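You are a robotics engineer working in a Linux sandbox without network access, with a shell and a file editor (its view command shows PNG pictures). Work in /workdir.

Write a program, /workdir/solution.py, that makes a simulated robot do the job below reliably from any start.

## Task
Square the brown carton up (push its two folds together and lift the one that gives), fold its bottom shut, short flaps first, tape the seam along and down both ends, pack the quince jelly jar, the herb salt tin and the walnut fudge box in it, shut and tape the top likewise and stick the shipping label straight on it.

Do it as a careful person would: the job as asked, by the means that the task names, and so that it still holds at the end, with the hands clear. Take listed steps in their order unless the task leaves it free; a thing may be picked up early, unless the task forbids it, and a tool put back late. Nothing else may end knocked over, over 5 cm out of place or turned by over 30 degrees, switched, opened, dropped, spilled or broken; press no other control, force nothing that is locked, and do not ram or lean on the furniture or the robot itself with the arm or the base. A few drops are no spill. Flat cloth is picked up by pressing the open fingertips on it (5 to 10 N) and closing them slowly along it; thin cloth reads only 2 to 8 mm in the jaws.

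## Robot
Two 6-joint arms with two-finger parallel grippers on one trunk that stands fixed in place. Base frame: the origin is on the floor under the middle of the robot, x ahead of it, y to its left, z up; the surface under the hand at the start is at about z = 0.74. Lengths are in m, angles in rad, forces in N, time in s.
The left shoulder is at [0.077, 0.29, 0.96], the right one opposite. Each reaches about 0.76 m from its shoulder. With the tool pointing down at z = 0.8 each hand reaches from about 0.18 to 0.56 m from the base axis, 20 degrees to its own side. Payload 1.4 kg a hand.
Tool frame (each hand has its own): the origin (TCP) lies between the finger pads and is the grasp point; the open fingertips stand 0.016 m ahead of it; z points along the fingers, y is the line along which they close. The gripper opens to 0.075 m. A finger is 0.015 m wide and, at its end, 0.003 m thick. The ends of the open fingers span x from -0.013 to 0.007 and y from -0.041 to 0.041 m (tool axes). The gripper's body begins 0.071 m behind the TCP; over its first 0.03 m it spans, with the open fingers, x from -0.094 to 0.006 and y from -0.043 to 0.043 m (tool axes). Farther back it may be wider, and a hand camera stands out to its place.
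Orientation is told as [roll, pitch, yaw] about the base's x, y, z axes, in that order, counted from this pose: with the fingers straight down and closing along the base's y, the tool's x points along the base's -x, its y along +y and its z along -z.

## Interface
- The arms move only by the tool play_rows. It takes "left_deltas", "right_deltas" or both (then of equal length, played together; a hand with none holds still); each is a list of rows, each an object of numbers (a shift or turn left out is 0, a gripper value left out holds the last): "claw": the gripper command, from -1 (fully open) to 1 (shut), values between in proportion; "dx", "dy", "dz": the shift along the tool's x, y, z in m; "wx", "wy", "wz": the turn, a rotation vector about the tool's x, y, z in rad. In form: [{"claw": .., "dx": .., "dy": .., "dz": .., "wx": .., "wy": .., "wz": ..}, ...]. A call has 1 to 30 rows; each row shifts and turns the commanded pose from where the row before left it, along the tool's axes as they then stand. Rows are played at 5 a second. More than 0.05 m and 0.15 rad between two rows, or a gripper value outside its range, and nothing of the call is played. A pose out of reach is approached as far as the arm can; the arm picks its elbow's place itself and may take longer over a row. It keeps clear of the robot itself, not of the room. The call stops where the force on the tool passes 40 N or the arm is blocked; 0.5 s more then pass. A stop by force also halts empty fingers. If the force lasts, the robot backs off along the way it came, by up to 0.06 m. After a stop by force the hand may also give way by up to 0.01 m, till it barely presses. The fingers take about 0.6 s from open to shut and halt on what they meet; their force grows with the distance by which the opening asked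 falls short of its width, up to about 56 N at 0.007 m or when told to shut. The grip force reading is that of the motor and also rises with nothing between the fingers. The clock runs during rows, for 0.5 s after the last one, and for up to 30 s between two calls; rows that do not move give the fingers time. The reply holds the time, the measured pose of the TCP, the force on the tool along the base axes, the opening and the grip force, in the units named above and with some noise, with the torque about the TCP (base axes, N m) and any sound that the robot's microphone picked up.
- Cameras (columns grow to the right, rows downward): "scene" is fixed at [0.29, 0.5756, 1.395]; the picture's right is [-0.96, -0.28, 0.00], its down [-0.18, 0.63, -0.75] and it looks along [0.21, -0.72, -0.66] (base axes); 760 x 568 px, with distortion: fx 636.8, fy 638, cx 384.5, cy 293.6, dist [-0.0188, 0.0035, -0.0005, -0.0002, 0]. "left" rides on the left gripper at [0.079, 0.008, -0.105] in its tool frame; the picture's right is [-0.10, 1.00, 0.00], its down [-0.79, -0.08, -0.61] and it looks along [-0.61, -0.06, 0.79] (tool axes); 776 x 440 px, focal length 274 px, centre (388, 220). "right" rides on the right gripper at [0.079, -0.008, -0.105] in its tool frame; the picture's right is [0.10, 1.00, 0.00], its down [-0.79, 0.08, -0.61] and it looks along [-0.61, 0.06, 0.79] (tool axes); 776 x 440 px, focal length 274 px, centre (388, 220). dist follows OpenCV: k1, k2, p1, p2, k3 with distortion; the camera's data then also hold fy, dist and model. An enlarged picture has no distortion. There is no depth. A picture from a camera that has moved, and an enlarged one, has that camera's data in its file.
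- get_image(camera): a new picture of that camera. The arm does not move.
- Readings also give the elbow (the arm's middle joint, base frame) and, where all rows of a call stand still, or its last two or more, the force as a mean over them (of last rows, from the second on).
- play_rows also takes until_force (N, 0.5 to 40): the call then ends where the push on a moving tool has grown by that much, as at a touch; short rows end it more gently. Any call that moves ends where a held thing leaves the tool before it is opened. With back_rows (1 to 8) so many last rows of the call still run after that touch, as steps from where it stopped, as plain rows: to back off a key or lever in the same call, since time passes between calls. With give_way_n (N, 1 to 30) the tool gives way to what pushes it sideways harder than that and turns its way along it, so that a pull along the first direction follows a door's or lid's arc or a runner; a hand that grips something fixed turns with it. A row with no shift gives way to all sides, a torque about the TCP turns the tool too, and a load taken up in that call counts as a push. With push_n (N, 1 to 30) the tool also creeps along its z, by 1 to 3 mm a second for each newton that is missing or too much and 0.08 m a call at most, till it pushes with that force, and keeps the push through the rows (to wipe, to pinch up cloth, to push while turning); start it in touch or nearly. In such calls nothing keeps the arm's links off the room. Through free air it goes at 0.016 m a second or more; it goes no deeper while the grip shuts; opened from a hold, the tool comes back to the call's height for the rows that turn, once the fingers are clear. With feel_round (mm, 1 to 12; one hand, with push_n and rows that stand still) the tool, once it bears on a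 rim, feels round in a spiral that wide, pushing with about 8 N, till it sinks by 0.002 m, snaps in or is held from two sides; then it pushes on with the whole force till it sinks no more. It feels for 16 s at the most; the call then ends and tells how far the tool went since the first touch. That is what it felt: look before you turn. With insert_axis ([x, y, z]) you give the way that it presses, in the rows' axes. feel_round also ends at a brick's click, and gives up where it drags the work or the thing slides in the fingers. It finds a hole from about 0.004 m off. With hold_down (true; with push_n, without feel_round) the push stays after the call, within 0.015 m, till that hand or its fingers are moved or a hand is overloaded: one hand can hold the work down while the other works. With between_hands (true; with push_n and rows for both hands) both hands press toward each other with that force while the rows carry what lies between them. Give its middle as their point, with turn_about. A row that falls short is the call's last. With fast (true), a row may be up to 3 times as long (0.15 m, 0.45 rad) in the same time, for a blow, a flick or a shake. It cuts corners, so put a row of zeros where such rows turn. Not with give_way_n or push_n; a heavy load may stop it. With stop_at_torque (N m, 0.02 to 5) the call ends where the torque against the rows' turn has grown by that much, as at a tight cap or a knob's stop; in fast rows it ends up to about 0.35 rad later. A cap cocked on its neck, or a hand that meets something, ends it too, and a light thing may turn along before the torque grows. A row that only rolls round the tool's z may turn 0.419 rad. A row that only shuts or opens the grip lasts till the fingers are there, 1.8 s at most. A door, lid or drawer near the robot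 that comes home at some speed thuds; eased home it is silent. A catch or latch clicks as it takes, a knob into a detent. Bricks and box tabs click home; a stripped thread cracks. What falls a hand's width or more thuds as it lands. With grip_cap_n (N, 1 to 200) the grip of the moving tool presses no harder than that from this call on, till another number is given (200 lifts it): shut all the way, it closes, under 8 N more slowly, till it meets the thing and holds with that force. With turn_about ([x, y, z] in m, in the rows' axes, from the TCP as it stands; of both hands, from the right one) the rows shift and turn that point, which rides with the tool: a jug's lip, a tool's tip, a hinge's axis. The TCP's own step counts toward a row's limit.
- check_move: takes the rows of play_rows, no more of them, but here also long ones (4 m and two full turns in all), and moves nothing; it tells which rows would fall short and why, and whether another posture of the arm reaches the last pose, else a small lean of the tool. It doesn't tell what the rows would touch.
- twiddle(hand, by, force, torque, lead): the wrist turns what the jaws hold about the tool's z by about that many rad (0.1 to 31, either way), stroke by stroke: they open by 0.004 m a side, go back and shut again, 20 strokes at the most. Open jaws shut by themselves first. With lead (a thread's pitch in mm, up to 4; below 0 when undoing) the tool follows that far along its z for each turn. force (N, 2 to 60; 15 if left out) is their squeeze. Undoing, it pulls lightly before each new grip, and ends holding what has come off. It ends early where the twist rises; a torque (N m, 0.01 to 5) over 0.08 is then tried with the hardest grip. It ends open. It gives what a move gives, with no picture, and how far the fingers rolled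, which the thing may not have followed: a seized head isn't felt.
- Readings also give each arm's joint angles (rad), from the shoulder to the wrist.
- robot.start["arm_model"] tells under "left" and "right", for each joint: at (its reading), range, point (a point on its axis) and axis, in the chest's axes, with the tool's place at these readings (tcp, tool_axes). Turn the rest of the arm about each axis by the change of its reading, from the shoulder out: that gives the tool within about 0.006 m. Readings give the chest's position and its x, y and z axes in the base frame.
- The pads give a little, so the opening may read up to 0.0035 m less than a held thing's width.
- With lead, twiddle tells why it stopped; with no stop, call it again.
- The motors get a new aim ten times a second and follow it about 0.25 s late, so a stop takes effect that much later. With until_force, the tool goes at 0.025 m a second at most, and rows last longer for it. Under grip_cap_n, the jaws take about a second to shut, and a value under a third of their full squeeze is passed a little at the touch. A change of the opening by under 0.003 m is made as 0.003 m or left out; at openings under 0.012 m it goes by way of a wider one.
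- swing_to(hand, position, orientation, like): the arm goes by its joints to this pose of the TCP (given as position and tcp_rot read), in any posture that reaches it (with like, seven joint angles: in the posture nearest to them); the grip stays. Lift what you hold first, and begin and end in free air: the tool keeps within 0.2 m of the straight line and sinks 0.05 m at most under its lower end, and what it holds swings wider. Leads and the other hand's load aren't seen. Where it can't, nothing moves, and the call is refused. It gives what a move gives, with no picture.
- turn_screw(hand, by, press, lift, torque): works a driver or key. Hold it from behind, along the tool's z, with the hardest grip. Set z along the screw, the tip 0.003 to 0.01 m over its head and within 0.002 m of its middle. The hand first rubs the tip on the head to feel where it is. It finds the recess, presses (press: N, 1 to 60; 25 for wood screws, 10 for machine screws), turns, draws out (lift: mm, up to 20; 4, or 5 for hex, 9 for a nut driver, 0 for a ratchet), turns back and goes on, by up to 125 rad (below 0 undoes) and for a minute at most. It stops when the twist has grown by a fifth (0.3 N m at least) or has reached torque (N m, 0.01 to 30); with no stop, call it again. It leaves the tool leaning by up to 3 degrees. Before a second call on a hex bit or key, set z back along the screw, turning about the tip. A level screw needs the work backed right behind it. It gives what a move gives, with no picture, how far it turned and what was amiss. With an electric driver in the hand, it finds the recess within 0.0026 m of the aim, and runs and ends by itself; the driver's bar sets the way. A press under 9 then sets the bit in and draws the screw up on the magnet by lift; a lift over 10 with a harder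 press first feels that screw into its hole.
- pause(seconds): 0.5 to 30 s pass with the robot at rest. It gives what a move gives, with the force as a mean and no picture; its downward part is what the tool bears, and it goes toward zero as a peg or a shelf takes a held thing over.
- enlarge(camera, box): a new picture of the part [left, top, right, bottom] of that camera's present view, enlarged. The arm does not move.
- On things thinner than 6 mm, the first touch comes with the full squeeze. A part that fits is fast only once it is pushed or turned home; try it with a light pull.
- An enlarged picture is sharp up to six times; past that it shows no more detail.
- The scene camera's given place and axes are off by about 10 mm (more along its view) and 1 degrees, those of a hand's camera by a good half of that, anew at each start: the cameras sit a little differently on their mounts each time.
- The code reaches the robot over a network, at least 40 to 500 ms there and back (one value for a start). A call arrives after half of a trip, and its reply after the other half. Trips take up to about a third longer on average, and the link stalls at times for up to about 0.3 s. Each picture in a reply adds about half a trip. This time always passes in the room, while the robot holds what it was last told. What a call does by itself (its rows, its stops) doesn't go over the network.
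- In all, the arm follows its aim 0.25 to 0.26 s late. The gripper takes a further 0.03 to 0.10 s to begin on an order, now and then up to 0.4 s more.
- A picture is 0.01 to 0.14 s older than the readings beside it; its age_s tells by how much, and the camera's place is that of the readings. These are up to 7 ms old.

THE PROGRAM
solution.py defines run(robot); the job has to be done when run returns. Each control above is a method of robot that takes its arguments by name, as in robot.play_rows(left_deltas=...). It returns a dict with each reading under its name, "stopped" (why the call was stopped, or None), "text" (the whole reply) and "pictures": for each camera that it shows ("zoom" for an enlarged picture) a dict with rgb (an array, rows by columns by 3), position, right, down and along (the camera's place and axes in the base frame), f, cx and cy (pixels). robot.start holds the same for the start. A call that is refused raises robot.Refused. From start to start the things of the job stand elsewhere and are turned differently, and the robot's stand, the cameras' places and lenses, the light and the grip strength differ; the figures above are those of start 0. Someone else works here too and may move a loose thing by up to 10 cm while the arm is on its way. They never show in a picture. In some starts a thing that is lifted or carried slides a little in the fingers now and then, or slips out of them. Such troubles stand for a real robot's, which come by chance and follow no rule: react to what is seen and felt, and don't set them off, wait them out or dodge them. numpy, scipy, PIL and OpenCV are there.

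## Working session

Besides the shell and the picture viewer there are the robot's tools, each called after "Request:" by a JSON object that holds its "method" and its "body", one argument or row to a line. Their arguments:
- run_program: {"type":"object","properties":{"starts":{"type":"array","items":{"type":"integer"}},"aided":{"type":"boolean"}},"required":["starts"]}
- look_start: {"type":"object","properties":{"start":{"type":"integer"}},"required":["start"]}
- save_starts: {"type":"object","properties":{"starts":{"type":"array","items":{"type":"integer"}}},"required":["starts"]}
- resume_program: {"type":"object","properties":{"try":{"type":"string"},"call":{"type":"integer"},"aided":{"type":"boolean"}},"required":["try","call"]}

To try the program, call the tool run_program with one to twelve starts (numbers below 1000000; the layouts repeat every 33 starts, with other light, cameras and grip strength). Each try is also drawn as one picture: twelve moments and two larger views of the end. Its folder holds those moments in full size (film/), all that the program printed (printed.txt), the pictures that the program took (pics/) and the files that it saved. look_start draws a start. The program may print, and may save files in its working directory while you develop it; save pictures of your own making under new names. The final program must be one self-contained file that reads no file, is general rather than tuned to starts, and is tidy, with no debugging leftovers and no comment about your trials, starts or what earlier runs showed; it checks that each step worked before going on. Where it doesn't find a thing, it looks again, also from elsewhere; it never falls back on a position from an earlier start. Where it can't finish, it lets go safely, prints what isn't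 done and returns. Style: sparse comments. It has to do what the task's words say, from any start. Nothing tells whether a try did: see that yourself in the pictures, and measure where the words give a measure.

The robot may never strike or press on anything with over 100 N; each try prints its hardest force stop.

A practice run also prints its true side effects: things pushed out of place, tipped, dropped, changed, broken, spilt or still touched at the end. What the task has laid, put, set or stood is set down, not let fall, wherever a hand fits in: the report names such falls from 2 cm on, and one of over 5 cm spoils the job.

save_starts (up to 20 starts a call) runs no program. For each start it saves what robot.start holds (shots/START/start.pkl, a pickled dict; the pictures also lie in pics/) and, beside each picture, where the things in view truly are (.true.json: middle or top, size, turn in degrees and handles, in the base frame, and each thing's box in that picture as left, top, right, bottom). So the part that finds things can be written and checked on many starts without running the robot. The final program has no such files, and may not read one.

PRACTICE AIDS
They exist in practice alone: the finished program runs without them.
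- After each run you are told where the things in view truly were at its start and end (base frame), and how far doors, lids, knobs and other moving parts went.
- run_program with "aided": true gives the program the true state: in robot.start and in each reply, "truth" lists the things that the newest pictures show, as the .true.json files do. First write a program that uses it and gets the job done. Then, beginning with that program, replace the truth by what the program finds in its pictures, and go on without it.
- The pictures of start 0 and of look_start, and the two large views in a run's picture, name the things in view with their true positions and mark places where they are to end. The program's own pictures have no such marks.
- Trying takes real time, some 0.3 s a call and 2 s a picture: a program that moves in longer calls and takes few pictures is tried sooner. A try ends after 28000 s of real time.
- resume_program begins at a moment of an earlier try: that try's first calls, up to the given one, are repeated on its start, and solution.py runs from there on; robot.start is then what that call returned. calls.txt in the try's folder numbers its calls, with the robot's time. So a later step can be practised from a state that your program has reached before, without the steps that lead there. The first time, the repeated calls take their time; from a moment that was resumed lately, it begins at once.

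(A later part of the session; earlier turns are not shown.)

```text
truly, at the start (base frame, m): brown carton middle [0.454, -0.063, 0.742], turned -114.0 degrees; quince jelly jar middle [0.457, 0.129, 0.777], turned -104.0 degrees; brown carton inside top [0.411, -0.044, 0.816], turned -114.0 degrees; herb salt tin middle [0.475, 0.209, 0.77], turned -91.0 degrees; walnut fudge box middle [0.342, 0.216, 0.758], turned -138.0 degrees; shipping label middle [0.574, 0.174, 0.815], turned -103.0 degrees; brown carton back bottom flap middle [0.312, -0.158, 0.751], turned to 0.0 degrees (shut 90.0, open 0.0); brown carton right bottom flap middle [0.302, -0.189, 0.744], turned to -0.0 degrees (shut 90.0, open 0.0); brown carton front bottom flap middle [0.372, -0.026, 0.742], turned to 0.0 degrees (shut 90.0, open 0.0); brown carton left bottom flap middle [0.389, 0.002, 0.748], turned to 0.0 degrees (shut 90.0, open 0.0); brown carton back wall middle [0.394, -0.195, 0.751], turned to 178.0 degrees (shut 90.0, open 0.0); brown carton right wall middle [0.381, -0.225, 0.744], turned to 2.0 degrees (shut 90.0, open 0.0); label stand middle [0.603, 0.167, 0.777], turned -103.0 degrees; brown carton left wall middle [0.467, -0.033, 0.748], turned to 2.0 degrees (shut 90.0, open 0.0); brown carton back top flap middle [0.476, -0.232, 0.751], turned to 0.0 degrees (shut 90.0, open 0.0); brown carton right top flap middle [0.459, -0.26, 0.744], turned to -0.0 degrees (shut 90.0, open 0.0)
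truly, at the end (base frame, m): brown carton middle [0.429, -0.253, 0.795], turned 132.0 degrees; shipping label middle [0.509, -0.18, 0.85], turned -139.0 degrees; brown carton front top flap middle [0.456, -0.228, 0.848], turned to 90.2 degrees (shut 90.0, open 0.0); brown carton right top flap middle [0.436, -0.149, 0.844], turned to 90.0 degrees (shut 90.0, open 0.0); brown carton right wall middle [0.41, -0.122, 0.795], turned to 88.5 degrees (shut 90.0, open 0.0); brown carton back top flap middle [0.509, -0.175, 0.848], turned to 90.3 degrees (shut 90.0, open 0.0); brown carton left top flap middle [0.529, -0.253, 0.844], turned to 90.0 degrees (shut 90.0, open 0.0); brown carton front bottom flap middle [0.456, -0.228, 0.742], turned to 90.0 degrees (shut 90.0, open 0.0); brown carton left wall middle [0.554, -0.28, 0.795], turned to 88.5 degrees (shut 90.0, open 0.0); brown carton back wall middle [0.536, -0.15, 0.795], turned to 91.5 degrees (shut 90.0, open 0.0)
truly, parts that move: brown carton back bottom flap turns from 90 (shut) to 0 (open) degrees: 0 at the start, -18.3 to 90.3 on the way, 90 at the end; brown carton right bottom flap turns from 90 (shut) to 0 (open) degrees: -0 at the start, -0.1 to 146.6 on the way, 89.7 at the end; brown carton front bottom flap turns from 90 (shut) to 0 (open) degrees: 0 at the start, -17.1 to 90.3 on the way, 90 at the end; brown carton left bottom flap turns from 90 (shut) to 0 (open) degrees: 0 at the start, 0 to 144.1 on the way, 89.7 at the end; brown carton back wall turns from 90 (shut) to 0 (open) degrees: 178 at the start, 45 to 178 on the way, 91.5 at the end; brown carton right wall turns from 90 (shut) to 0 (open) degrees: 2 at the start, 2 to 135 on the way, 88.5 at the end; brown carton left wall turns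 from 90 (shut) to 0 (open) degrees: 2 at the start, 2 to 135 on the way, 88.5 at the end; brown carton back top flap turns from 90 (shut) to 0 (open) degrees: 0 at the start, -0.3 to 90.3 on the way, 90.3 at the end

start 60: the program ran to its end; ended at 1221 s after 771 calls; force stops 0; side effects: none; picture: runs/087_start60/film.png
truly, at the start (base frame, m): brown carton middle [0.496, -0.017, 0.742], turned -90.0 degrees; quince jelly jar middle [0.496, 0.16, 0.777], turned -90.0 degrees; brown carton inside top [0.448, -0.017, 0.816], turned -90.0 degrees; herb salt tin middle [0.496, 0.26, 0.77], turned -90.0 degrees; walnut fudge box middle [0.399, 0.229, 0.758], turned -113.0 degrees; shipping label middle [0.609, 0.2, 0.815], turned -90.0 degrees; brown carton front bottom flap middle [0.405, -0.017, 0.742], turned to 0.0 degrees (shut 90.0, open 0.0); brown carton left bottom flap middle [0.409, 0.016, 0.748], turned to 0.0 degrees (shut 90.0, open 0.0); brown carton back bottom flap middle [0.405, -0.162, 0.751], turned to 0.0 degrees (shut 90.0, open 0.0); brown carton right bottom flap middle [0.409, -0.195, 0.744], turned to -0.0 degrees (shut 90.0, open 0.0); brown carton left wall middle [0.495, 0.016, 0.748], turned to 2.0 degrees (shut 90.0, open 0.0); brown carton back wall middle [0.495, -0.162, 0.751], turned to 178.0 degrees (shut 90.0, open 0.0); brown carton right wall middle [0.495, -0.195, 0.744], turned to 2.0 degrees (shut 90.0, open 0.0); brown carton left top flap middle [0.582, 0.016, 0.748], turned to 0.0 degrees (shut 90.0, open 0.0); brown carton front top flap middle [0.586, -0.017, 0.742], turned to 0.0 degrees (shut 90.0, open 0.0); brown carton back top flap middle [0.586, -0.162, 0.751], turned to 0.0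 degrees (shut 90.0, open 0.0)
truly, at the end (base frame, m): brown carton middle [0.418, -0.253, 0.795], turned 120.0 degrees; walnut fudge box middle [0.512, -0.197, 0.765], turned -60.0 degrees; shipping label middle [0.609, 0.2, 0.815], turned -90.0 degrees; brown carton front top flap middle [0.45, -0.234, 0.848], turned to 90.3 degrees (shut 90.0, open 0.0); brown carton right top flap middle [0.446, -0.152, 0.844], turned to 90.0 degrees (shut 90.0, open 0.0); brown carton left top flap middle [0.515, -0.274, 0.844], turned to 90.0 degrees (shut 90.0, open 0.0); brown carton back top flap middle [0.511, -0.192, 0.848], turned to 90.3 degrees (shut 90.0, open 0.0); brown carton right wall middle [0.426, -0.121, 0.795], turned to 87.9 degrees (shut 90.0, open 0.0); brown carton left wall middle [0.535, -0.305, 0.795], turned to 87.9 degrees (shut 90.0, open 0.0); brown carton back wall middle [0.543, -0.173, 0.795], turned to 92.1 degrees (shut 90.0, open 0.0); brown carton left bottom flap middle [0.515, -0.274, 0.745], turned to 89.7 degrees (shut 90.0, open 0.0)
truly, parts that move: brown carton front bottom flap turns from 90 (shut) to 0 (open) degrees: 0 at the start, -16.4 to 90.3 on the way, 90 at the end; brown carton left bottom flap turns from 90 (shut) to 0 (open) degrees: 0 at the start, 0 to 143.4 on the way, 89.7 at the end; brown carton back bottom flap turns from 90 (shut) to 0 (open) degrees: 0 at the start, -17.7 to 90.3 on the way, 90 at the end; brown carton right bottom flap turns from 90 (shut) to 0 (open) degrees: -0 at the start, -0 to 142.5 on the way, 89.7 at the end; brown carton left wall turns from 90 (shut) to 0 (open) degrees: 2 at the start, 2 to 135 on the way, 87.9 at the end; brown carton back wall turns from 90 (shut) to 0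 (open) degrees: 178 at the start, 45 to 178 on the way, 92.1 at the end; brown carton right wall turns from 90 (shut) to 0 (open) degrees: 2 at the start, 2 to 135 on the way, 87.9 at the end; brown carton left top flap turns from 90 (shut) to 0 (open) degrees: 0 at the start, -1.5 to 149.2 on the way, 90 at the end

start 61: the program ran to its end; ended at 1138 s after 661 calls; force stops 1, the hardest at 40 N; side effects: none; picture: runs/087_start61/film.png
truly, at the start (base frame, m): brown carton middle [0.502, -0.115, 0.742], turned -70.0 degrees; quince jelly jar middle [0.441, 0.062, 0.777], turned -93.0 degrees; brown carton inside top [0.457, -0.131, 0.816], turned -70.0 degrees; herb salt tin middle [0.459, 0.178, 0.77], turned -104.0 degrees; walnut fudge box middle [0.369, 0.151, 0.758], turned -92.0 degrees; shipping label middle [0.566, 0.078, 0.815], turned -80.0 degrees; brown carton front bottom flap middle [0.417, -0.145, 0.742], turned to 0.0 degrees (shut 90.0, open 0.0); brown carton left bottom flap middle [0.409, -0.113, 0.748], turned to 0.0 degrees (shut 90.0, open 0.0); brown carton back bottom flap middle [0.466, -0.282, 0.751], turned to 0.0 degrees (shut 90.0, open 0.0); brown carton left wall middle [0.49, -0.084, 0.748], turned to 2.0 degrees (shut 90.0, open 0.0); brown carton back wall middle [0.551, -0.251, 0.751], turned to 178.0 degrees (shut 90.0, open 0.0); brown carton left top flap middle [0.572, -0.055, 0.748], turned to 0.0 degrees (shut 90.0, open 0.0); brown carton front top flap middle [0.586, -0.084, 0.742], turned to 0.0 degrees (shut 90.0, open 0.0); brown carton back top flap middle [0.636, -0.22, 0.751], turned to 0.0 degrees (shut 90.0, open 0.0); red tape gun middle [0.455, -0.514, 0.769], turned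 -18.0 degrees; label stand middle [0.595, 0.083, 0.777], turned -80.0 degrees
truly, at the end (base frame, m): brown carton middle [0.43, -0.251, 0.795], turned 133.0 degrees; walnut fudge box middle [0.509, -0.171, 0.765], turned 132.0 degrees; shipping label middle [0.519, -0.182, 0.85], turned -140.0 degrees; brown carton front top flap middle [0.457, -0.226, 0.848], turned to 90.2 degrees (shut 90.0, open 0.0); brown carton right top flap middle [0.437, -0.147, 0.844], turned to 90.0 degrees (shut 90.0, open 0.0); brown carton right wall middle [0.411, -0.121, 0.795], turned to 88.3 degrees (shut 90.0, open 0.0); brown carton back top flap middle [0.51, -0.172, 0.848], turned to 90.3 degrees (shut 90.0, open 0.0); brown carton left top flap middle [0.53, -0.251, 0.844], turned to 90.0 degrees (shut 90.0, open 0.0); brown carton right bottom flap middle [0.437, -0.147, 0.745], turned to 89.7 degrees (shut 90.0, open 0.0); brown carton left wall middle [0.556, -0.278, 0.795], turned to 88.3 degrees (shut 90.0, open 0.0); brown carton back wall middle [0.537, -0.147, 0.795], turned to 91.7 degrees (shut 90.0, open 0.0)
truly, parts that move: brown carton front bottom flap turns from 90 (shut) to 0 (open) degrees: 0 at the start, -13.1 to 90.3 on the way, 90 at the end; brown carton left bottom flap turns from 90 (shut) to 0 (open) degrees: 0 at the start, 0 to 141.1 on the way, 89.7 at the end; brown carton back bottom flap turns from 90 (shut) to 0 (open) degrees: 0 at the start, -19.4 to 90.3 on the way, 90 at the end; brown carton left wall turns from 90 (shut) to 0 (open) degrees: 2 at the start, 2 to 135 on the way, 88.3 at the end; brown carton back wall turns from 90 (shut) to 0 (open) degrees: 178 at the start, 45 to 178 on the way, 91.7 at the end; brown carton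 left top flap turns from 90 (shut) to 0 (open) degrees: 0 at the start, -0.7 to 147.8 on the way, 90 at the end; brown carton front top flap turns from 90 (shut) to 0 (open) degrees: 0 at the start, -1.2 to 90.3 on the way, 90.2 at the end; brown carton back top flap turns from 90 (shut) to 0 (open) degrees: 0 at the start, -0.2 to 90.3 on the way, 90.3 at the end

start 62: the program ran to its end; ended at 980 s after 645 calls; force stops 0; side effects: none; picture: runs/087_start62/film.png
truly, at the start (base frame, m): brown carton middle [0.485, -0.181, 0.742], turned -96.0 degrees; quince jelly jar middle [0.428, 0.045, 0.777], turned -84.0 degrees; brown carton inside top [0.438, -0.177, 0.816], turned -96.0 degrees; herb salt tin middle [0.423, 0.16, 0.77], turned -108.0 degrees; walnut fudge box middle [0.318, 0.101, 0.758], turned -73.0 degrees; shipping label middle [0.546, 0.116, 0.815], turned -88.0 degrees; brown carton left bottom flap middle [0.402, -0.14, 0.748], turned to 0.0 degrees (shut 90.0, open 0.0); brown carton front bottom flap middle [0.395, -0.172, 0.742], turned to 0.0 degrees (shut 90.0, open 0.0); brown carton back bottom flap middle [0.38, -0.316, 0.751], turned to 0.0 degrees (shut 90.0, open 0.0); brown carton left wall middle [0.488, -0.149, 0.748], turned to 2.0 degrees (shut 90.0, open 0.0); brown carton right bottom flap middle [0.381, -0.349, 0.744], turned to -0.0 degrees (shut 90.0, open 0.0); brown carton back wall middle [0.47, -0.325, 0.751], turned to 178.0 degrees (shut 90.0, open 0.0); label stand middle [0.575, 0.117, 0.777], turned -88.0 degrees; brown carton right wall middle [0.467, -0.358, 0.744], turned to 2.0 degrees (shut 90.0, open 0.0); brown carton left top flap middle [0.574, -0.158, 0.748], turned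 to 0.0 degrees (shut 90.0, open 0.0); brown carton front top flap middle [0.574, -0.19, 0.742], turned to 0.0 degrees (shut 90.0, open 0.0)
truly, at the end (base frame, m): brown carton middle [0.434, -0.251, 0.795], turned 132.0 degrees; shipping label middle [0.515, -0.174, 0.85], turned -140.0 degrees; brown carton front top flap middle [0.461, -0.227, 0.848], turned to 90.2 degrees (shut 90.0, open 0.0); brown carton right top flap middle [0.441, -0.148, 0.844], turned to 89.9 degrees (shut 90.0, open 0.0); brown carton right wall middle [0.416, -0.121, 0.795], turned to 88.7 degrees (shut 90.0, open 0.0); brown carton back top flap middle [0.515, -0.174, 0.848], turned to 89.9 degrees (shut 90.0, open 0.0); brown carton left top flap middle [0.535, -0.252, 0.844], turned to 89.9 degrees (shut 90.0, open 0.0); brown carton left wall middle [0.56, -0.279, 0.795], turned to 88.7 degrees (shut 90.0, open 0.0); brown carton back wall middle [0.542, -0.149, 0.795], turned to 91.3 degrees (shut 90.0, open 0.0)
truly, parts that move: brown carton left bottom flap turns from 90 (shut) to 0 (open) degrees: 0 at the start, -0.3 to 142.1 on the way, 89.7 at the end; brown carton front bottom flap turns from 90 (shut) to 0 (open) degrees: 0 at the start, -17.1 to 90.3 on the way, 90 at the end; brown carton back bottom flap turns from 90 (shut) to 0 (open) degrees: 0 at the start, -16.9 to 90.3 on the way, 90 at the end; brown carton left wall turns from 90 (shut) to 0 (open) degrees: 2 at the start, 2 to 135 on the way, 88.7 at the end; brown carton right bottom flap turns from 90 (shut) to 0 (open) degrees: -0 at the start, -0 to 141.5 on the way, 89.7 at the end; brown carton back wall turns from 90 (shut) to 0 (open) degrees: 178 at the start, 45 to 178 on the way, 91.3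 at the end; brown carton right wall turns from 90 (shut) to 0 (open) degrees: 2 at the start, 2 to 135 on the way, 88.7 at the end; brown carton left top flap turns from 90 (shut) to 0 (open) degrees: 0 at the start, -1.4 to 150.2 on the way, 89.9 at the end

start 63: the program ran to its end; ended at 1070 s after 596 calls; force stops 0; side effects: none; picture: runs/087_start63/film.png
truly, at the start (base frame, m): brown carton middle [0.446, -0.157, 0.742], turned -74.0 degrees; quince jelly jar middle [0.497, 0.137, 0.777], turned -99.0 degrees; brown carton inside top [0.401, -0.17, 0.816], turned -74.0 degrees; herb salt tin middle [0.508, 0.229, 0.77], turned -63.0 degrees; walnut fudge box middle [0.394, 0.142, 0.758], turned 68.0 degrees; shipping label middle [0.63, 0.141, 0.815], turned -111.0 degrees; brown carton left bottom flap middle [0.354, -0.149, 0.748], turned to 0.0 degrees (shut 90.0, open 0.0); brown carton front bottom flap middle [0.359, -0.182, 0.742], turned to 0.0 degrees (shut 90.0, open 0.0); brown carton left wall middle [0.437, -0.126, 0.748], turned to 2.0 degrees (shut 90.0, open 0.0); brown carton back bottom flap middle [0.398, -0.321, 0.751], turned to 0.0 degrees (shut 90.0, open 0.0); brown carton left top flap middle [0.52, -0.103, 0.748], turned to 0.0 degrees (shut 90.0, open 0.0); brown carton front top flap middle [0.533, -0.133, 0.742], turned to 0.0 degrees (shut 90.0, open 0.0); brown carton back wall middle [0.485, -0.297, 0.751], turned to 178.0 degrees (shut 90.0, open 0.0); brown carton back top flap middle [0.572, -0.272, 0.751], turned to 0.0 degrees (shut 90.0, open 0.0)
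truly, at the end (base frame, m): brown carton middle [0.432, -0.252, 0.795], turned 132.0 degrees; shipping label middle [0.516, -0.179, 0.85], turned -135.0 degrees; brown carton front top flap middle [0.46, -0.227, 0.848], turned to 90.2 degrees (shut 90.0, open 0.0); brown carton right top flap middle [0.44, -0.148, 0.844], turned to 89.8 degrees (shut 90.0, open 0.0); brown carton right wall middle [0.415, -0.121, 0.795], turned to 88.1 degrees (shut 90.0, open 0.0); brown carton back top flap middle [0.512, -0.174, 0.848], turned to 90.1 degrees (shut 90.0, open 0.0); brown carton left top flap middle [0.532, -0.254, 0.844], turned to 89.8 degrees (shut 90.0, open 0.0); brown carton left wall middle [0.558, -0.28, 0.795], turned to 88.1 degrees (shut 90.0, open 0.0); brown carton back wall middle [0.54, -0.15, 0.795], turned to 91.9 degrees (shut 90.0, open 0.0)
truly, parts that move: brown carton left bottom flap turns from 90 (shut) to 0 (open) degrees: 0 at the start, 0 to 140.1 on the way, 89.7 at the end; brown carton front bottom flap turns from 90 (shut) to 0 (open) degrees: 0 at the start, -16.8 to 90.3 on the way, 90 at the end; brown carton left wall turns from 90 (shut) to 0 (open) degrees: 2 at the start, 2 to 135 on the way, 88.1 at the end; brown carton back bottom flap turns from 90 (shut) to 0 (open) degrees: 0 at the start, -17.7 to 90.3 on the way, 90 at the end; brown carton left top flap turns from 90 (shut) to 0 (open) degrees: 0 at the start, -1.5 to 147.8 on the way, 89.8 at the end; brown carton front top flap turns from 90 (shut) to 0 (open) degrees: 0 at the start, -1.1 to 90.3 on the way, 90.2 at the end; brown carton back wall turns from 90 (shut) to 0 (open) degrees: 178 at the start, 45 to 178 on the way, 91.9 at the end; brown carton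 back top flap turns from 90 (shut) to 0 (open) degrees: 0 at the start, 0 to 90.1 on the way, 90.1 at the end

start 64: the program ran to its end; ended at 1156 s after 719 calls; force stops 0; side effects: none; picture: runs/087_start64/film.png
truly, at the start (base frame, m): quince jelly jar middle [0.453, 0.038, 0.777], turned -82.0 degrees; brown carton inside top [0.46, -0.178, 0.816], turned -108.0 degrees; herb salt tin middle [0.451, 0.116, 0.77], turned -97.0 degrees; walnut fudge box middle [0.344, 0.011, 0.758], turned -157.0 degrees; shipping label middle [0.56, 0.026, 0.815], turned -98.0 degrees; brown carton front bottom flap middle [0.419, -0.165, 0.742], turned to 0.0 degrees (shut 90.0, open 0.0); brown carton left bottom flap middle [0.433, -0.135, 0.748], turned to 0.0 degrees (shut 90.0, open 0.0); brown carton back bottom flap middle [0.375, -0.303, 0.751], turned to 0.0 degrees (shut 90.0, open 0.0); brown carton right bottom flap middle [0.369, -0.335, 0.744], turned to -0.0 degrees (shut 90.0, open 0.0); brown carton left wall middle [0.515, -0.162, 0.748], turned to 2.0 degrees (shut 90.0, open 0.0); brown carton back wall middle [0.461, -0.331, 0.751], turned to 178.0 degrees (shut 90.0, open 0.0); brown carton right wall middle [0.451, -0.362, 0.744], turned to 2.0 degrees (shut 90.0, open 0.0); label stand middle [0.589, 0.021, 0.777], turned -98.0 degrees; brown carton left top flap middle [0.597, -0.188, 0.748], turned to 0.0 degrees (shut 90.0, open 0.0); brown carton front top flap middle [0.591, -0.22, 0.742], turned to 0.0 degrees (shut 90.0, open 0.0); brown carton back top flap middle [0.546, -0.358, 0.751], turned to 0.0 degrees (shut 90.0, open 0.0)
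truly, at the end (base frame, m): brown carton middle [0.433, -0.254, 0.795], turned 133.0 degrees; shipping label middle [0.515, -0.18, 0.85], turned -140.0 degrees; brown carton front top flap middle [0.46, -0.229, 0.848], turned to 90.2 degrees (shut 90.0, open 0.0); brown carton right top flap middle [0.439, -0.15, 0.844], turned to 90.0 degrees (shut 90.0, open 0.0); brown carton right wall middle [0.413, -0.123, 0.795], turned to 87.8 degrees (shut 90.0, open 0.0); brown carton back top flap middle [0.512, -0.174, 0.848], turned to 90.3 degrees (shut 90.0, open 0.0); brown carton left top flap middle [0.533, -0.254, 0.844], turned to 90.0 degrees (shut 90.0, open 0.0); brown carton front bottom flap middle [0.46, -0.229, 0.742], turned to 90.0 degrees (shut 90.0, open 0.0); brown carton left wall middle [0.559, -0.28, 0.795], turned to 87.8 degrees (shut 90.0, open 0.0); brown carton back wall middle [0.539, -0.149, 0.795], turned to 92.2 degrees (shut 90.0, open 0.0)
truly, parts that move: brown carton front bottom flap turns from 90 (shut) to 0 (open) degrees: 0 at the start, -10.5 to 90.3 on the way, 90 at the end; brown carton left bottom flap turns from 90 (shut) to 0 (open) degrees: 0 at the start, 0 to 141.5 on the way, 89.7 at the end; brown carton back bottom flap turns from 90 (shut) to 0 (open) degrees: 0 at the start, -24 to 90.3 on the way, 90 at the end; brown carton right bottom flap turns from 90 (shut) to 0 (open) degrees: -0 at the start, -0 to 141.5 on the way, 89.7 at the end; brown carton left wall turns from 90 (shut) to 0 (open) degrees: 2 at the start, 2 to 135 on the way, 87.8 at the end; brown carton back wall turns from 90 (shut) to 0 (open) degrees: 178 at the start, 45 to 178 on the way, 92.2 at the end; brown carton right wall turns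 from 90 (shut) to 0 (open) degrees: 2 at the start, 2 to 135 on the way, 87.8 at the end; brown carton left top flap turns from 90 (shut) to 0 (open) degrees: 0 at the start, -1.4 to 146.5 on the way, 90 at the end

start 65: the program ran to its end; ended at 1087 s after 706 calls; force stops 0; side effects: none; picture: runs/087_start65/film.png
truly, at the start (base frame, m): brown carton middle [0.522, -0.169, 0.742], turned -85.0 degrees; quince jelly jar middle [0.526, 0.03, 0.777], turned -80.0 degrees; brown carton inside top [0.475, -0.173, 0.816], turned -85.0 degrees; herb salt tin middle [0.513, 0.106, 0.77], turned -95.0 degrees; walnut fudge box middle [0.362, 0.015, 0.758], turned 91.0 degrees; shipping label middle [0.646, 0.014, 0.815], turned -104.0 degrees; brown carton front bottom flap middle [0.433, -0.177, 0.742], turned to 0.0 degrees (shut 90.0, open 0.0); brown carton left bottom flap middle [0.434, -0.144, 0.748], turned to 0.0 degrees (shut 90.0, open 0.0); brown carton back bottom flap middle [0.445, -0.321, 0.751], turned to 0.0 degrees (shut 90.0, open 0.0); brown carton left wall middle [0.52, -0.137, 0.748], turned to 2.0 degrees (shut 90.0, open 0.0); brown carton back wall middle [0.535, -0.313, 0.751], turned to 178.0 degrees (shut 90.0, open 0.0); brown carton left top flap middle [0.606, -0.129, 0.748], turned to 0.0 degrees (shut 90.0, open 0.0); brown carton front top flap middle [0.612, -0.161, 0.742], turned to 0.0 degrees (shut 90.0, open 0.0); brown carton back top flap middle [0.625, -0.306, 0.751], turned to 0.0 degrees (shut 90.0, open 0.0); red tape gun middle [0.502, -0.483, 0.769], turned 3.0 degrees
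truly, at the end (base frame, m): brown carton middle [0.434, -0.255, 0.795], turned 132.0 degrees; walnut fudge box middle [0.515, -0.184, 0.765], turned -49.0 degrees; shipping label middle [0.511, -0.179, 0.85], turned -138.0 degrees; brown carton front top flap middle [0.462, -0.23, 0.848], turned to 90.2 degrees (shut 90.0, open 0.0); brown carton right top flap middle [0.442, -0.152, 0.844], turned to 89.9 degrees (shut 90.0, open 0.0); brown carton right wall middle [0.416, -0.125, 0.795], turned to 89.0 degrees (shut 90.0, open 0.0); brown carton back top flap middle [0.515, -0.178, 0.848], turned to 90.2 degrees (shut 90.0, open 0.0); brown carton left top flap middle [0.535, -0.256, 0.844], turned to 89.9 degrees (shut 90.0, open 0.0); brown carton back wall middle [0.543, -0.153, 0.795], turned to 91.0 degrees (shut 90.0, open 0.0); brown carton left wall middle [0.561, -0.283, 0.795], turned to 89.0 degrees (shut 90.0, open 0.0)
truly, parts that move: brown carton front bottom flap turns from 90 (shut) to 0 (open) degrees: 0 at the start, -17.4 to 90.2 on the way, 90 at the end; brown carton left bottom flap turns from 90 (shut) to 0 (open) degrees: 0 at the start, 0 to 142.3 on the way, 89.7 at the end; brown carton back bottom flap turns from 90 (shut) to 0 (open) degrees: 0 at the start, -16.5 to 90.4 on the way, 90 at the end; brown carton left wall turns from 90 (shut) to 0 (open) degrees: 2 at the start, 2 to 135 on the way, 89 at the end; brown carton back wall turns from 90 (shut) to 0 (open) degrees: 178 at the start, 45 to 178 on the way, 91 at the end; brown carton left top flap turns from 90 (shut) to 0 (open) degrees: 0 at the start, -1.5 to 139.1 on the way, 89.9 at the end; brown carton front top flap turns from 90 (shut) to 0 (open) degrees: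 0 at the start, -0.7 to 90.3 on the way, 90.2 at the end; brown carton back top flap turns from 90 (shut) to 0 (open) degrees: 0 at the start, -0.5 to 90.3 on the way, 90.2 at the end

start 43: the program ran to its end; ended at 1130 s after 684 calls; force stops 0; side effects: none; picture: runs/087_start43/film.png
truly, at the start (base frame, m): brown carton middle [0.39, -0.141, 0.742], turned -98.0 degrees; quince jelly jar middle [0.41, 0.042, 0.777], turned -102.0 degrees; brown carton inside top [0.343, -0.134, 0.816], turned -98.0 degrees; herb salt tin middle [0.431, 0.174, 0.77], turned -73.0 degrees; walnut fudge box middle [0.298, 0.104, 0.758], turned -179.0 degrees; shipping label middle [0.543, 0.11, 0.815], turned -110.0 degrees; brown carton left bottom flap middle [0.309, -0.097, 0.748], turned to 0.0 degrees (shut 90.0, open 0.0); brown carton front bottom flap middle [0.301, -0.129, 0.742], turned to 0.0 degrees (shut 90.0, open 0.0); brown carton left wall middle [0.394, -0.108, 0.748], turned to 2.0 degrees (shut 90.0, open 0.0); brown carton back bottom flap middle [0.281, -0.272, 0.751], turned to 0.0 degrees (shut 90.0, open 0.0); brown carton back wall middle [0.37, -0.284, 0.751], turned to 178.0 degrees (shut 90.0, open 0.0); brown carton right bottom flap middle [0.28, -0.305, 0.744], turned to -0.0 degrees (shut 90.0, open 0.0); brown carton left top flap middle [0.48, -0.12, 0.748], turned to 0.0 degrees (shut 90.0, open 0.0); brown carton right wall middle [0.366, -0.317, 0.744], turned to 2.0 degrees (shut 90.0, open 0.0); brown carton front top flap middle [0.479, -0.153, 0.742], turned to 0.0 degrees (shut 90.0, open 0.0); brown carton back top flap middle [0.459, -0.297, 0.751], turned to 0.0 degrees (shut 90.0, open 0.0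)
truly, at the end (base frame, m): brown carton middle [0.429, -0.255, 0.795], turned 133.0 degrees; shipping label middle [0.509, -0.181, 0.85], turned -139.0 degrees; brown carton front top flap middle [0.456, -0.229, 0.848], turned to 90.2 degrees (shut 90.0, open 0.0); brown carton right top flap middle [0.434, -0.15, 0.844], turned to 90.0 degrees (shut 90.0, open 0.0); brown carton right wall middle [0.408, -0.124, 0.795], turned to 87.4 degrees (shut 90.0, open 0.0); brown carton back top flap middle [0.506, -0.174, 0.848], turned to 90.3 degrees (shut 90.0, open 0.0); brown carton left top flap middle [0.528, -0.254, 0.844], turned to 90.0 degrees (shut 90.0, open 0.0); red tape gun middle [0.379, -0.468, 0.769], turned 2.0 degrees; brown carton back wall middle [0.533, -0.148, 0.795], turned to 92.6 degrees (shut 90.0, open 0.0); brown carton left wall middle [0.554, -0.279, 0.795], turned to 87.4 degrees (shut 90.0, open 0.0)
truly, parts that move: brown carton left bottom flap turns from 90 (shut) to 0 (open) degrees: 0 at the start, -0.4 to 142.3 on the way, 89.7 at the end; brown carton front bottom flap turns from 90 (shut) to 0 (open) degrees: 0 at the start, -18.2 to 90.3 on the way, 90 at the end; brown carton left wall turns from 90 (shut) to 0 (open) degrees: 2 at the start, 2 to 135 on the way, 87.4 at the end; brown carton back bottom flap turns from 90 (shut) to 0 (open) degrees: 0 at the start, -16.5 to 90.4 on the way, 90 at the end; brown carton back wall turns from 90 (shut) to 0 (open) degrees: 178 at the start, 45 to 178 on the way, 92.6 at the end; brown carton right bottom flap turns from 90 (shut) to 0 (open) degrees: -0 at the start, -3 to 144.9 on the way, 89.7 at the end; brown carton left top flap turns from 90 (shut) to 0 (open) degrees: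 0 at the start, -1.5 to 148.6 on the way, 90 at the end; brown carton right wall turns from 90 (shut) to 0 (open) degrees: 2 at the start, 2 to 135 on the way, 87.4 at the end

start 41: the program ran to its end; ended at 1116 s after 698 calls; force stops 0; side effects: none; picture: runs/087_start41/film.png
truly, at the start (base frame, m): brown carton middle [0.474, 0.005, 0.742], turned -108.0 degrees; quince jelly jar middle [0.434, 0.18, 0.777], turned -99.0 degrees; brown carton inside top [0.429, 0.019, 0.816], turned -108.0 degrees; herb salt tin middle [0.456, 0.279, 0.77], turned -94.0 degrees; walnut fudge box middle [0.327, 0.229, 0.758], turned -44.0 degrees; shipping label middle [0.598, 0.188, 0.815], turned -73.0 degrees; brown carton back bottom flap middle [0.344, -0.106, 0.751], turned to 0.0 degrees (shut 90.0, open 0.0); brown carton right bottom flap middle [0.338, -0.138, 0.744], turned to -0.0 degrees (shut 90.0, open 0.0); brown carton front bottom flap middle [0.388, 0.032, 0.742], turned to 0.0 degrees (shut 90.0, open 0.0); brown carton back wall middle [0.43, -0.133, 0.751], turned to 178.0 degrees (shut 90.0, open 0.0); brown carton left bottom flap middle [0.402, 0.062, 0.748], turned to 0.0 degrees (shut 90.0, open 0.0); brown carton right wall middle [0.42, -0.164, 0.744], turned to 2.0 degrees (shut 90.0, open 0.0); brown carton left wall middle [0.484, 0.036, 0.748], turned to 2.0 degrees (shut 90.0, open 0.0); brown carton back top flap middle [0.516, -0.16, 0.751], turned to 0.0 degrees (shut 90.0, open 0.0); label stand middle [0.626, 0.197, 0.777], turned -73.0 degrees; brown carton right top flap middle [0.503, -0.19, 0.744], turned to -0.0 degrees (shut 90.0, open 0.0)
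truly, at the end (base frame, m): brown carton middle [0.432, -0.25, 0.795], turned 130.0 degrees; shipping label middle [0.462, -0.223, 0.85], turned -140.0 degrees; brown carton front top flap middle [0.46, -0.226, 0.848], turned to 90.3 degrees (shut 90.0, open 0.0); brown carton right top flap middle [0.443, -0.147, 0.844], turned to 89.9 degrees (shut 90.0, open 0.0); brown carton right wall middle [0.418, -0.119, 0.795], turned to 88.8 degrees (shut 90.0, open 0.0); brown carton back top flap middle [0.515, -0.175, 0.848], turned to 90.2 degrees (shut 90.0, open 0.0); brown carton left top flap middle [0.532, -0.254, 0.844], turned to 90.0 degrees (shut 90.0, open 0.0); brown carton left wall middle [0.557, -0.281, 0.795], turned to 88.8 degrees (shut 90.0, open 0.0); brown carton back wall middle [0.543, -0.151, 0.795], turned to 91.2 degrees (shut 90.0, open 0.0)
truly, parts that move: brown carton back bottom flap turns from 90 (shut) to 0 (open) degrees: 0 at the start, -18.3 to 90.4 on the way, 90 at the end; brown carton right bottom flap turns from 90 (shut) to 0 (open) degrees: -0 at the start, -0 to 146.9 on the way, 89.7 at the end; brown carton front bottom flap turns from 90 (shut) to 0 (open) degrees: 0 at the start, -16.3 to 90.1 on the way, 90 at the end; brown carton back wall turns from 90 (shut) to 0 (open) degrees: 178 at the start, 45 to 178 on the way, 91.2 at the end; brown carton left bottom flap turns from 90 (shut) to 0 (open) degrees: 0 at the start, 0 to 143.1 on the way, 89.7 at the end; brown carton right wall turns from 90 (shut) to 0 (open) degrees: 2 at the start, 2 to 135 on the way, 88.8 at the end; brown carton left wall turns from 90 (shut) to 0 (open) degrees: 2 at the start, 2 to 135 on the way, 88.8 at the end; brown carton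 back top flap turns from 90 (shut) to 0 (open) degrees: 0 at the start, -0.5 to 90.3 on the way, 90.2 at the end
```

```bash
cd /workdir; cp -r src tmp/src_bak10; for d in runs/087_start*; do echo "== $d"; grep -E "HITCH|BAD|SHORT|stopped|FAILED|thud" $d/log.txt | grep -v "(HITCH" | cut -c1-190; done
```

```text
== runs/087_start41
  TEXT 130 stopped in row 4 (right hand): the held thing left the tool; the commanded pose is now the measured one
[371 579s] turn_over [ 411 -186  795] yaw=113 up=-1.00 wall=91.4  | err=[-0.3 -0.4 71.5] rot=[ 0.  -0.   0.5] wall-1.0 bb+89 lb+91 rb+89 fb+89 bt-88 lt-89 rt-89 slr:0.46/2.1 slrr:0.48/1.8 sl
== runs/087_start43
== runs/087_start52
== runs/087_start53
[95 160s] HITCH the lower flap cannot be pinned
[146 218s] HITCH the lower flap cannot be pinned
  TEXT 517 stopped in row 1 (left hand): the held thing left the tool; the commanded pose is now the measured one
[517 768s] HITCH the arm was stopped (stopped in row 1 (left hand): the held thing left the tool; the commanded pose is now the measured one)
== runs/087_start56
[378 571s] stow [ 486 -206  795] yaw=133 up=-1.00 wall=91.3  | err=[-3.4  5.8 -0.2] rot=[ 0.  -0.   0.1] wall-0.1 lb-6 sl:0.69/3.5 BAD
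[407 621s] stow [ 486 -206  795] yaw=133 up=-1.00 wall=91.3  | err=[-3.7  5.9 -0.2] rot=[ 0.  -0.  -0.1] wall-0.1 lb-7 sl:0.67/3.3 BAD
== runs/087_start59
  TEXT 318 stopped in row 2 (left hand): the force on the tool passed its limit at 45 N (the readings are from after the stop); the commanded pose is now the measured one
[318 530s] HITCH the arm was stopped (stopped in row 2 (left hand): the force on the tool passed its limit at 45 N (the readings are from after the stop); the commanded pose is now the measu
== runs/087_start60
[460 715s] HITCH a long flap does not bend
[525 812s] HITCH the left hand finds no way to hold the carton
[583 913s] HITCH the left hand finds no way to hold the carton
[637 1000s] HITCH the left hand finds no way to hold the carton
[695 1100s] HITCH the left hand finds no way to hold the carton
[747 1185s] HITCH the left hand finds no way to hold the carton
FAILED 8 the left hand finds no way to hold the carton
== runs/087_start61
  TEXT 77 stopped in row 8 (left hand): the force on the tool passed its limit at 40 N (the readings are from after the stop); the commanded pose is now the measured one
[77 165s] HITCH the arm was stopped (stopped in row 8 (left hand): the force on the tool passed its limit at 40 N (the readings are from after the stop); the commanded pose is now the measur
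  TEXT 370 stopped in row 4 (right hand): the held thing left the tool; the commanded pose is now the measured one
[370 630s] HITCH the arm was stopped (stopped in row 4 (right hand): the held thing left the tool; the commanded pose is now the measured one)
== runs/087_start62
  TEXT 96 stopped in row 5 (right hand): the held thing left the tool; the commanded pose is now the measured one
  TEXT 332 stopped in row 1 (right hand): the held thing left the tool; the commanded pose is now the measured one
[332 504s] HITCH the arm was stopped (stopped in row 1 (right hand): the held thing left the tool; the commanded pose is now the measured one)
  TEXT 355 stopped in row 6 (right hand): the held thing left the tool; the commanded pose is now the measured one
[355 538s] HITCH the arm was stopped (stopped in row 6 (right hand): the held thing left the tool; the commanded pose is now the measured one)
== runs/087_start63
== runs/087_start64
  TEXT 119 stopped in row 3 (right hand): the held thing left the tool; the commanded pose is now the measured one
== runs/087_start65
[552 844s] HITCH the tape does not run all the way
```

```bash
cd /workdir; cat src/k_tape.py src/l_label.py
```

```text
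# ---------------------------------------------------------------- taping

# The roller's way: mm along the seam, mm over the lid, the handle's rise in degrees, N along, N up, and rows.
FAR_HALF = np.array([
    (-150, -48, 82, 0, 0, 0), (-135, -48, 84, 0, 0, 3), (-120.5, -48, 84, 1.5, 0, 4), (-120.5, -48, 84, 5.5, .5, 5),
    (-120.5, -35, 84, 5.5, .8, 3), (-120.5, -22, 84, 5.5, .8, 3), (-120.5, -8, 84, 5.5, .8, 3),
    (-120.5, -8, 84, 1.5, .5, 3), (-118.5, 6, 84, 1.5, .3, 2), (-110, 9, 83, 1.5, -.5, 2), (-110, 8.4, 82, 2.7, -5, 3),
    (-110, 9, 82, 1, -.5, 3), (-97, 13, 80, 1, 0, 3), (-97, 12, 80, .5, -6, 3), (-70, 12, 74, .5, -6, 4)])
NEAR_HALF = np.array([
    FAR_HALF[-1], (0, 12, 56, .5, -6, 7), (50, 12, 48, .5, -6, 5), (98, 12, 43, .5, -6, 5), (100, 12, 42, .5, -2, 2),
    (110, 8.4, 42, 0, -1.5, 2), (110, 8.4, 42, -1.8, -5, 3), (111, 9, 41, 0, -1, 3), (121.5, 3, 39, 0, -.3, 2),
    (120.5, -9, 36, -1, -.3, 2), (120.5, -9, 36, -5.5, -.5, 4), (120.5, -22, 31, -5.5, -.8, 3),
    (120.5, -33, 30, -5.5, -.8, 3), (120.5, -43, 30, -5.5, -.8, 3)])
CUTS = np.array([NEAR_HALF[-1], *((120.5, -46, rise, -4.5, -.3, 3) for rise in range(38, 69, 6))])
BACKHAND = pose(ry(-rad(20)) @ axes(-EZ, EX), [-.045, -.017, .008]) @ shift(-TIP)
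FOREHANDS = pose(ry(-rad(np.arange(10, 36, 6.0))) @ axes(-EZ, -EX), [-.06, -.017, .012]) @ shift(-TIP)


def gun_at(along, up, rise):
    """The gun's frame in the lid's."""
    R = ry(-rad(rise)) @ np.array([[-1.0, 0, 0], [0, 0, 1], [0, 1, 0]])
    return pose(R, np.array([along, 0, up]) / 1000) @ shift(-ROLLER)


def backhand_merit(rig, G):
    return rig['right'].best_of(BACKHAND[None], over(rig, 'gun', G), hand_points(.055), room=0.02)[1]


def stage_gun(rig):
    """Lays the tape gun aside, turned so that the right hand can take it as it has to for taping."""
    G, points = rig.places['gun'], points_of('gun')
    x, y, yaw = grid(np.arange(.3, .53, .02), np.arange(-.74, -.5, .02), rad(np.arange(0, 61, 10)))
    spots = pose(rz(yaw), np.c_[x, y, 0 * x + TABLE])
    P = apply(spots, points[::2])
    busy = rings(SPOT[False], .2, [TABLE])
    if rig.carton.angle == FLAT:
        busy = np.vstack([busy, apply(flat_goal(rig), [[.3, -.1, 0], [.3, 0, 0], [.26, .12, 0]])])
    away = np.linalg.norm(P[:, :, None, :2] - busy[:, :2], axis=3).min((1, 2))
    cost = 8 * np.maximum(0, 0.1 - away) + np.hypot(x - .37, y + .66)
    cost += 99 * ((rig.on_table(apply(spots, [.03, 0, 0])) < 0.05) | (rig.room(P, ['gun']).min(1) < 0.02))
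    best = (-9, None, None)
    for k in np.argsort(cost)[:150]:
        if 1 - cost[k] > best[0] and (merit := backhand_merit(rig, spots[k])) > 0.3:
            stages = over(rig, 'gun', spots[k]) + over(rig, 'gun', G)
            j, other = rig['right'].best_of(FOREHANDS, stages, hand_points(.055))
            best = max(best, (min(merit, other) - cost[k], spots[k], j), key=lambda plan: plan[0])
    need(best[0] > -1, 'there is no room for the tape gun')
    pick_up(rig, 'right', 'gun', FOREHANDS, 0.1 * np.abs(np.arange(len(FOREHANDS)) - best[2]))
    if rig.home is None:
        rig.home = rig.places['gun']
    put_down(rig, 'right', best[1])


def return_gun(rig):
    stages = over(rig, 'gun', rig.home)
    merits = [rig['right'].best_of(H[None], stages, hand_points(.055))[1] for H in FOREHANDS]
    pick_up(rig, 'right', 'gun', FOREHANDS, -np.array(merits))
    put_down(rig, 'right', rig.home)


def gun_sweep(rig, lid, H, legs, margin=0.0):
    """The right arm and the gun as solids at each leg, as they stand and, with a margin, as they are told to."""
    arm, sweep, (width, _, _, weight, centre) = rig['right'], [], GRIPS['gun']
    for *place, along, up, _ in legs:
        G = lid @ gun_at(*place)
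        q = arm.angles(G @ H)
        asked = leaning('right', q - arm.offsets, lid[:3, :3] @ [along, 0, up], apply(inv(H), ROLLER))
        asked = leaning('right', asked, EZ * weight, apply(inv(H), centre))
        sweep.append({**arm_solids('right', q, width, arm.footing), **solids_of('gun', G),
                      **told(grown(arm_solids('right', asked, width), margin))})
    return sweep


def roll_on(rig, lid, H, legs):
    """Goes from the first leg to the last, and lets the arm catch up after each."""
    for start, (*place, along, up, rows) in zip(legs, legs[1:]):
        path = [lid @ gun_at(*point) @ H for point in np.linspace(start[:3], place, int(rows) + 1)[1:]]
        rig.play({'right': path}, pushes={'right': lid[:3, :3] @ [along, 0, up]})
        rig.debug_roller(lid, H, place, along, up)


def cut_tape(rig, lid, H):
    """Tips the gun till the blade is heard to cut, and draws it off the wall."""
    for legs in zip(CUTS, CUTS[1:]):
        roll_on(rig, lid, H, legs)
        if rig.sounds[-1:] == ['snap'] and legs[1][2] > 45:
            break
    along, up, rise = legs[1][:3]
    roll_on(rig, lid, H, [legs[1], (along, up, rise, 0, 0, 3), (along + 25, up, rise, 0, 0, 4)])


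def hold_aside(rig, lid, H):
    """The left hand leaves the seam and holds the carton by the far edge of its lid."""
    arm, P = rig['left'], lid @ shift([.06, -.06, 0])
    sweep = gun_sweep(rig, lid, H, NEAR_HALF[:1]) + gun_sweep(rig, lid, H, [*NEAR_HALF[[2, 5, 8, 11, 13]], CUTS[5]], 0.025)
    hold = arm.choose('hold the carton', [(P, {**rig.solids(), **solids}, -EZ * 15) for solids in sweep],
                      lambda R: 0.4 * np.arccos(-R[:, 2, 2]))
    rig.press(left=0 * EZ)
    rig.move(left=raised(arm.aim, 0.025))
    arm.point = TIP
    rig.travel(left=raised(P @ hold, 0.025), jaws={'left': 0})
    rig.move(left=P @ hold, step=0.01, pushes={'left': -EZ * 3})
    rig.press(left=-EZ * 15)


def tape_cover(views, F, lengths):
    """How much of a stretch along the frame's x is seen to be redder than the card beside it; nan if out of sight."""
    along, across = np.meshgrid(lengths, (-.055, .055, -.008, .008))
    P, rises = apply(F, np.stack([along, across, 0 * along], -1)), []
    for view in views:
        if unit(view.eye - F[:3, 3]) @ F[:3, 2] > 0.3:
            red = view.read(view.tinted((1, 0, 0), 1), P)
            rises.append(red[2:] - np.fmin(*red[:2]))
    rises = np.ma.median(np.ma.masked_invalid(np.reshape(rises, (-1, 2, len(lengths)))), 0) if rises else None
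    return np.nan if rises is None or rises.count() < 0.7 * rises.size else (rises > 0.12).mean()


def taped(rig):
    """Whether tape is seen all along the seam and down both ends."""
    lid = rig.see_carton(rig.carton).lid()
    views = rig.glance(rig.carton.points())
    for hand, way, lengths in (('right', 0, np.arange(-.1, .101, .01)), ('right', -1, np.arange(-.005, .0151, .004)),
                               ('left', 1, np.arange(-.015, .0051, .004))):
        F = lid @ pose(ry(way * np.pi / 2), [way * (LONG / 2 + CARD), 0, -.025 * abs(way)])
        for aside in (0, .5, -.5):
            if np.isnan(tape_cover(views, F, lengths)):
                views += rig.visit(hand, F[:3, 3], aside * F[:3, 1] - F[:3, 2] - 0.7 * EZ, 0.26)
        rig.debug_tape(views, F, lengths)
        if tape_cover(views, F, lengths) < 0.8:
            return False
    return True


def tape(rig):
    """Shuts the long flaps and runs one strip up the far wall, along the seam and down the near wall."""
    if backhand_merit(rig, rig.places['gun']) < 0.15:
        stage_gun(rig)
    lid = rig.carton.lid()
    lid = hold_shut(rig, gun_sweep(rig, lid, BACKHAND, FAR_HALF[[1, 6, 9, -1]])).lid()
    H = pick_up(rig, 'right', 'gun', BACKHAND[None])
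    rig['right'].point = apply(inv(H), ROLLER)
    rig.travel(right=lid @ gun_at(*FAR_HALF[0, :3]) @ H)
    rig.settle('right')
    rig.press(left=-EZ * 17)
    rig.mark('ready%d' % rig.carton.upright())
    lay_strip(rig, lid, H)


def lay_strip(rig, lid, H):
    rig.sounds.clear()
    roll_on(rig, lid, H, FAR_HALF)
    hold_aside(rig, lid, H)
    roll_on(rig, lid, H, NEAR_HALF[:-1])
    whole = 'snap' not in rig.sounds
    roll_on(rig, lid, H, NEAR_HALF[-2:])
    cut_tape(rig, lid, H)
    rig.debug('cut')
    rig.press(left=0 * EZ)
    rig.move(left=raised(rig['left'].aim, 0.03))
    rig.debug('lifted')
    rig.travel(left=REST['left'])
    rig.debug('left gone')
    put_down(rig, 'right', rig.places['gun'])
    need(taped(rig) and whole, 'the tape does not run all the way')
# ---------------------------------------------------------------- the label

def plan_label(rig, L, lid):
    """A pinch on the label's overhanging corner, how the label tips in it on the stand, and its place on the lid."""
    slant, side, roll, turn, first, last = grid(range(15, 76, 15), (-1, 1), (-1, 1), (0, 180), range(0, 31, 5),
                                                (5, 10, 15))
    ahead, up = np.c_[np.cos(rad(slant)), -side * np.sin(rad(slant)), 0 * slant], roll[:, None] * EZ
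    tips = np.c_[0 * slant - 0.03, side * 0.02, 0 * slant]
    holds = pose(np.stack([np.cross(up, ahead), up, ahead], -1), tips) @ shift(-TIP)

    def tipped(pitch, across):
        corner = np.c_[0 * slant + LABEL[0] / 2, -side * across, 0 * slant]
        return shift(corner) @ pose(rotv(np.cross(EZ, ahead) * rad(pitch)[:, None])) @ shift(-corner)

    taken = tipped(first, 0.02)
    places = pose(rz(rad(turn))) @ shift(side[:, None] * EY * 0.037)
    laid = places @ tipped(last, LABEL[1] / 2)
    meeting = pose((taken @ holds)[:, :3, :3], tips) @ shift(-TIP)
    low = pose((laid @ holds)[:, :3, :3], apply(places @ holds, TIP) + EZ * 0.006) @ shift(-TIP)
    options = np.array([meeting @ shift(-EZ * 0.04), meeting, taken @ holds, laid @ holds, low @ shift(-EZ * 0.04)])
    stages = [(T, rig.solids(without=['sheet'])) for T in (L, L, L, lid, lid)]
    k = rig['left'].select('place the label', options, stages,
                           beyond_tips(0.01), first * .012 + last * .015 + abs(slant - 60) * .003, 0.008)
    return holds[k], meeting[k], taken[k], places[k], laid[k], low[k]


def take_label(rig, lid):
    """The left hand pinches the label's overhanging corner and lifts it off its stand. Returns the plan for it."""
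    L = raised(rig.see('label', 'left', closely=True), LABEL_HEIGHT)
    H, meeting, taken, place, laid, low = plan_label(rig, L, lid)
    rig.travel(left=L @ meeting @ shift(-EZ * 0.04), jaws={'left': 0.035})
    del rig.things['sheet']
    rig.move(left=L @ meeting, step=0.015)
    rig.settle('left')
    parts = np.linspace(0, 1, 7)
    rig.play({'left': [between(L @ meeting, L @ taken @ H, t) for t in parts] + [L @ taken @ H] * 2},
             {'left': 0.024 * (1 - parts)})
    rig.move(left=raised(rig['left'].aim, 0.025), step=0.008)
    rig['left'].carry(apply(inv(H), shell([*-LABEL / 2, 0], [*LABEL / 2, 0], .02)))
    return H, lid @ place, lid @ laid @ H, lid @ low


def see_label(rig, L, loose):
    """How the label lies off the pose L, if clearly so, as a motion in the level plane, and its outline's share."""
    def motion(x):
        return shift(L[:3, 3] + [*x[:2], 0]) @ pose(rz(x[2])) @ shift(-L[:3, 3])

    def model(x):
        return [([plate(nudge(motion(x) @ L, [0, 0, *x[3:], 0]), -LABEL / 2, LABEL / 2, 0)], LIGHT)]

    views = rig.glance(apply(L, shell([-.09] * 3, [.09] * 3, 1)))
    for aside in (.5, 0, None):
        x, share, errors = fit(views, model, np.zeros(6), [.01, .01, .2, *np.array([.005, .15, .15]) * loose],
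                               (.02, .012, .008, .004, .003))
        rig.debug_label(views, L, x, share, errors)
        off = np.hypot(*x[:2]) > 0.006 or abs(x[2]) > rad(3)
        if aside is None or (share > 0.55 and errors[:2].max() < 0.003 and not off):
            return motion(x * off), share
        views += rig.visit('right', L[:3, 3], [.3, aside, -1], 0.28)


def stick_label(rig):
    """The left hand lays the label on one half of the lid; the right one presses it on, part by part."""
    left, lid = rig['left'], rig.see_carton(rig.carton).lid()
    H, D, T, low = take_label(rig, lid)
    rig.travel(left=raised(T, 0.03))
    rig.settle('left')
    left.carry()
    off, share = see_label(rig, left.now() @ inv(H), 1)
    need(share > 0.3, 'the label is not in the fingers')
    back = rig.see_carton(rig.carton).lid() @ inv(lid)
    D, T, low = back @ D, back @ inv(off) @ T, back @ inv(off) @ low
    dabs = [D @ shift([u, v, 0]) for u, v in ((.025, 0), (.042, 0), (.008, 0), (-.012, 0), (-.04, 0))]
    stages = [*((dabs[0], {**rig.solids(), **left.solids(low @ shift(-EZ * back), .01)}) for back in (0, .04)),
              (raised(dabs[0], .04), {**rig.solids(), **left.solids(raised(T, .03), .01)}),
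              (dabs[1], rig.solids()), (dabs[-1], rig.solids())]
    K = rig['right'].choose('press the label on', stages, lambda R: 0.5 * np.arccos(-R[:, 2, 2]))

    def dab(P):
        rig.move(right=[raised(P @ K, .015), raised(P @ K, .003)], step=.015)
        rig.move(right=P @ K, step=.005, pushes={'right': -EZ * 6})

    def lift():
        rig.press(right=0 * EZ)
        rig.move(right=raised(rig['right'].aim, .015))

    rig.move(left=raised(T, 0.02))
    rig.settle('left')
    rig.move(left=[T, low], step=.008)
    rig.travel(right=raised(dabs[0] @ K, .04), jaws={'right': 0})
    dab(dabs[0])
    rig.grip('left', .008, 3)
    rig.move(left=raised(low, .002) @ shift(-EZ * .04), step=.008)
    rig.travel(left=REST['left'])
    for P in dabs[1:]:
        lift()
        dab(P)
    lift()
    rig.travel(right=REST['right'])
    rig.label = D


def check_label(rig):
    off, share = see_label(rig, rig.label, 0.02)
    need(share > 0.3, 'the label is not on the lid')
    need(abs(heading(off[:3, 0])) < rad(10), 'the label is on askew')
```

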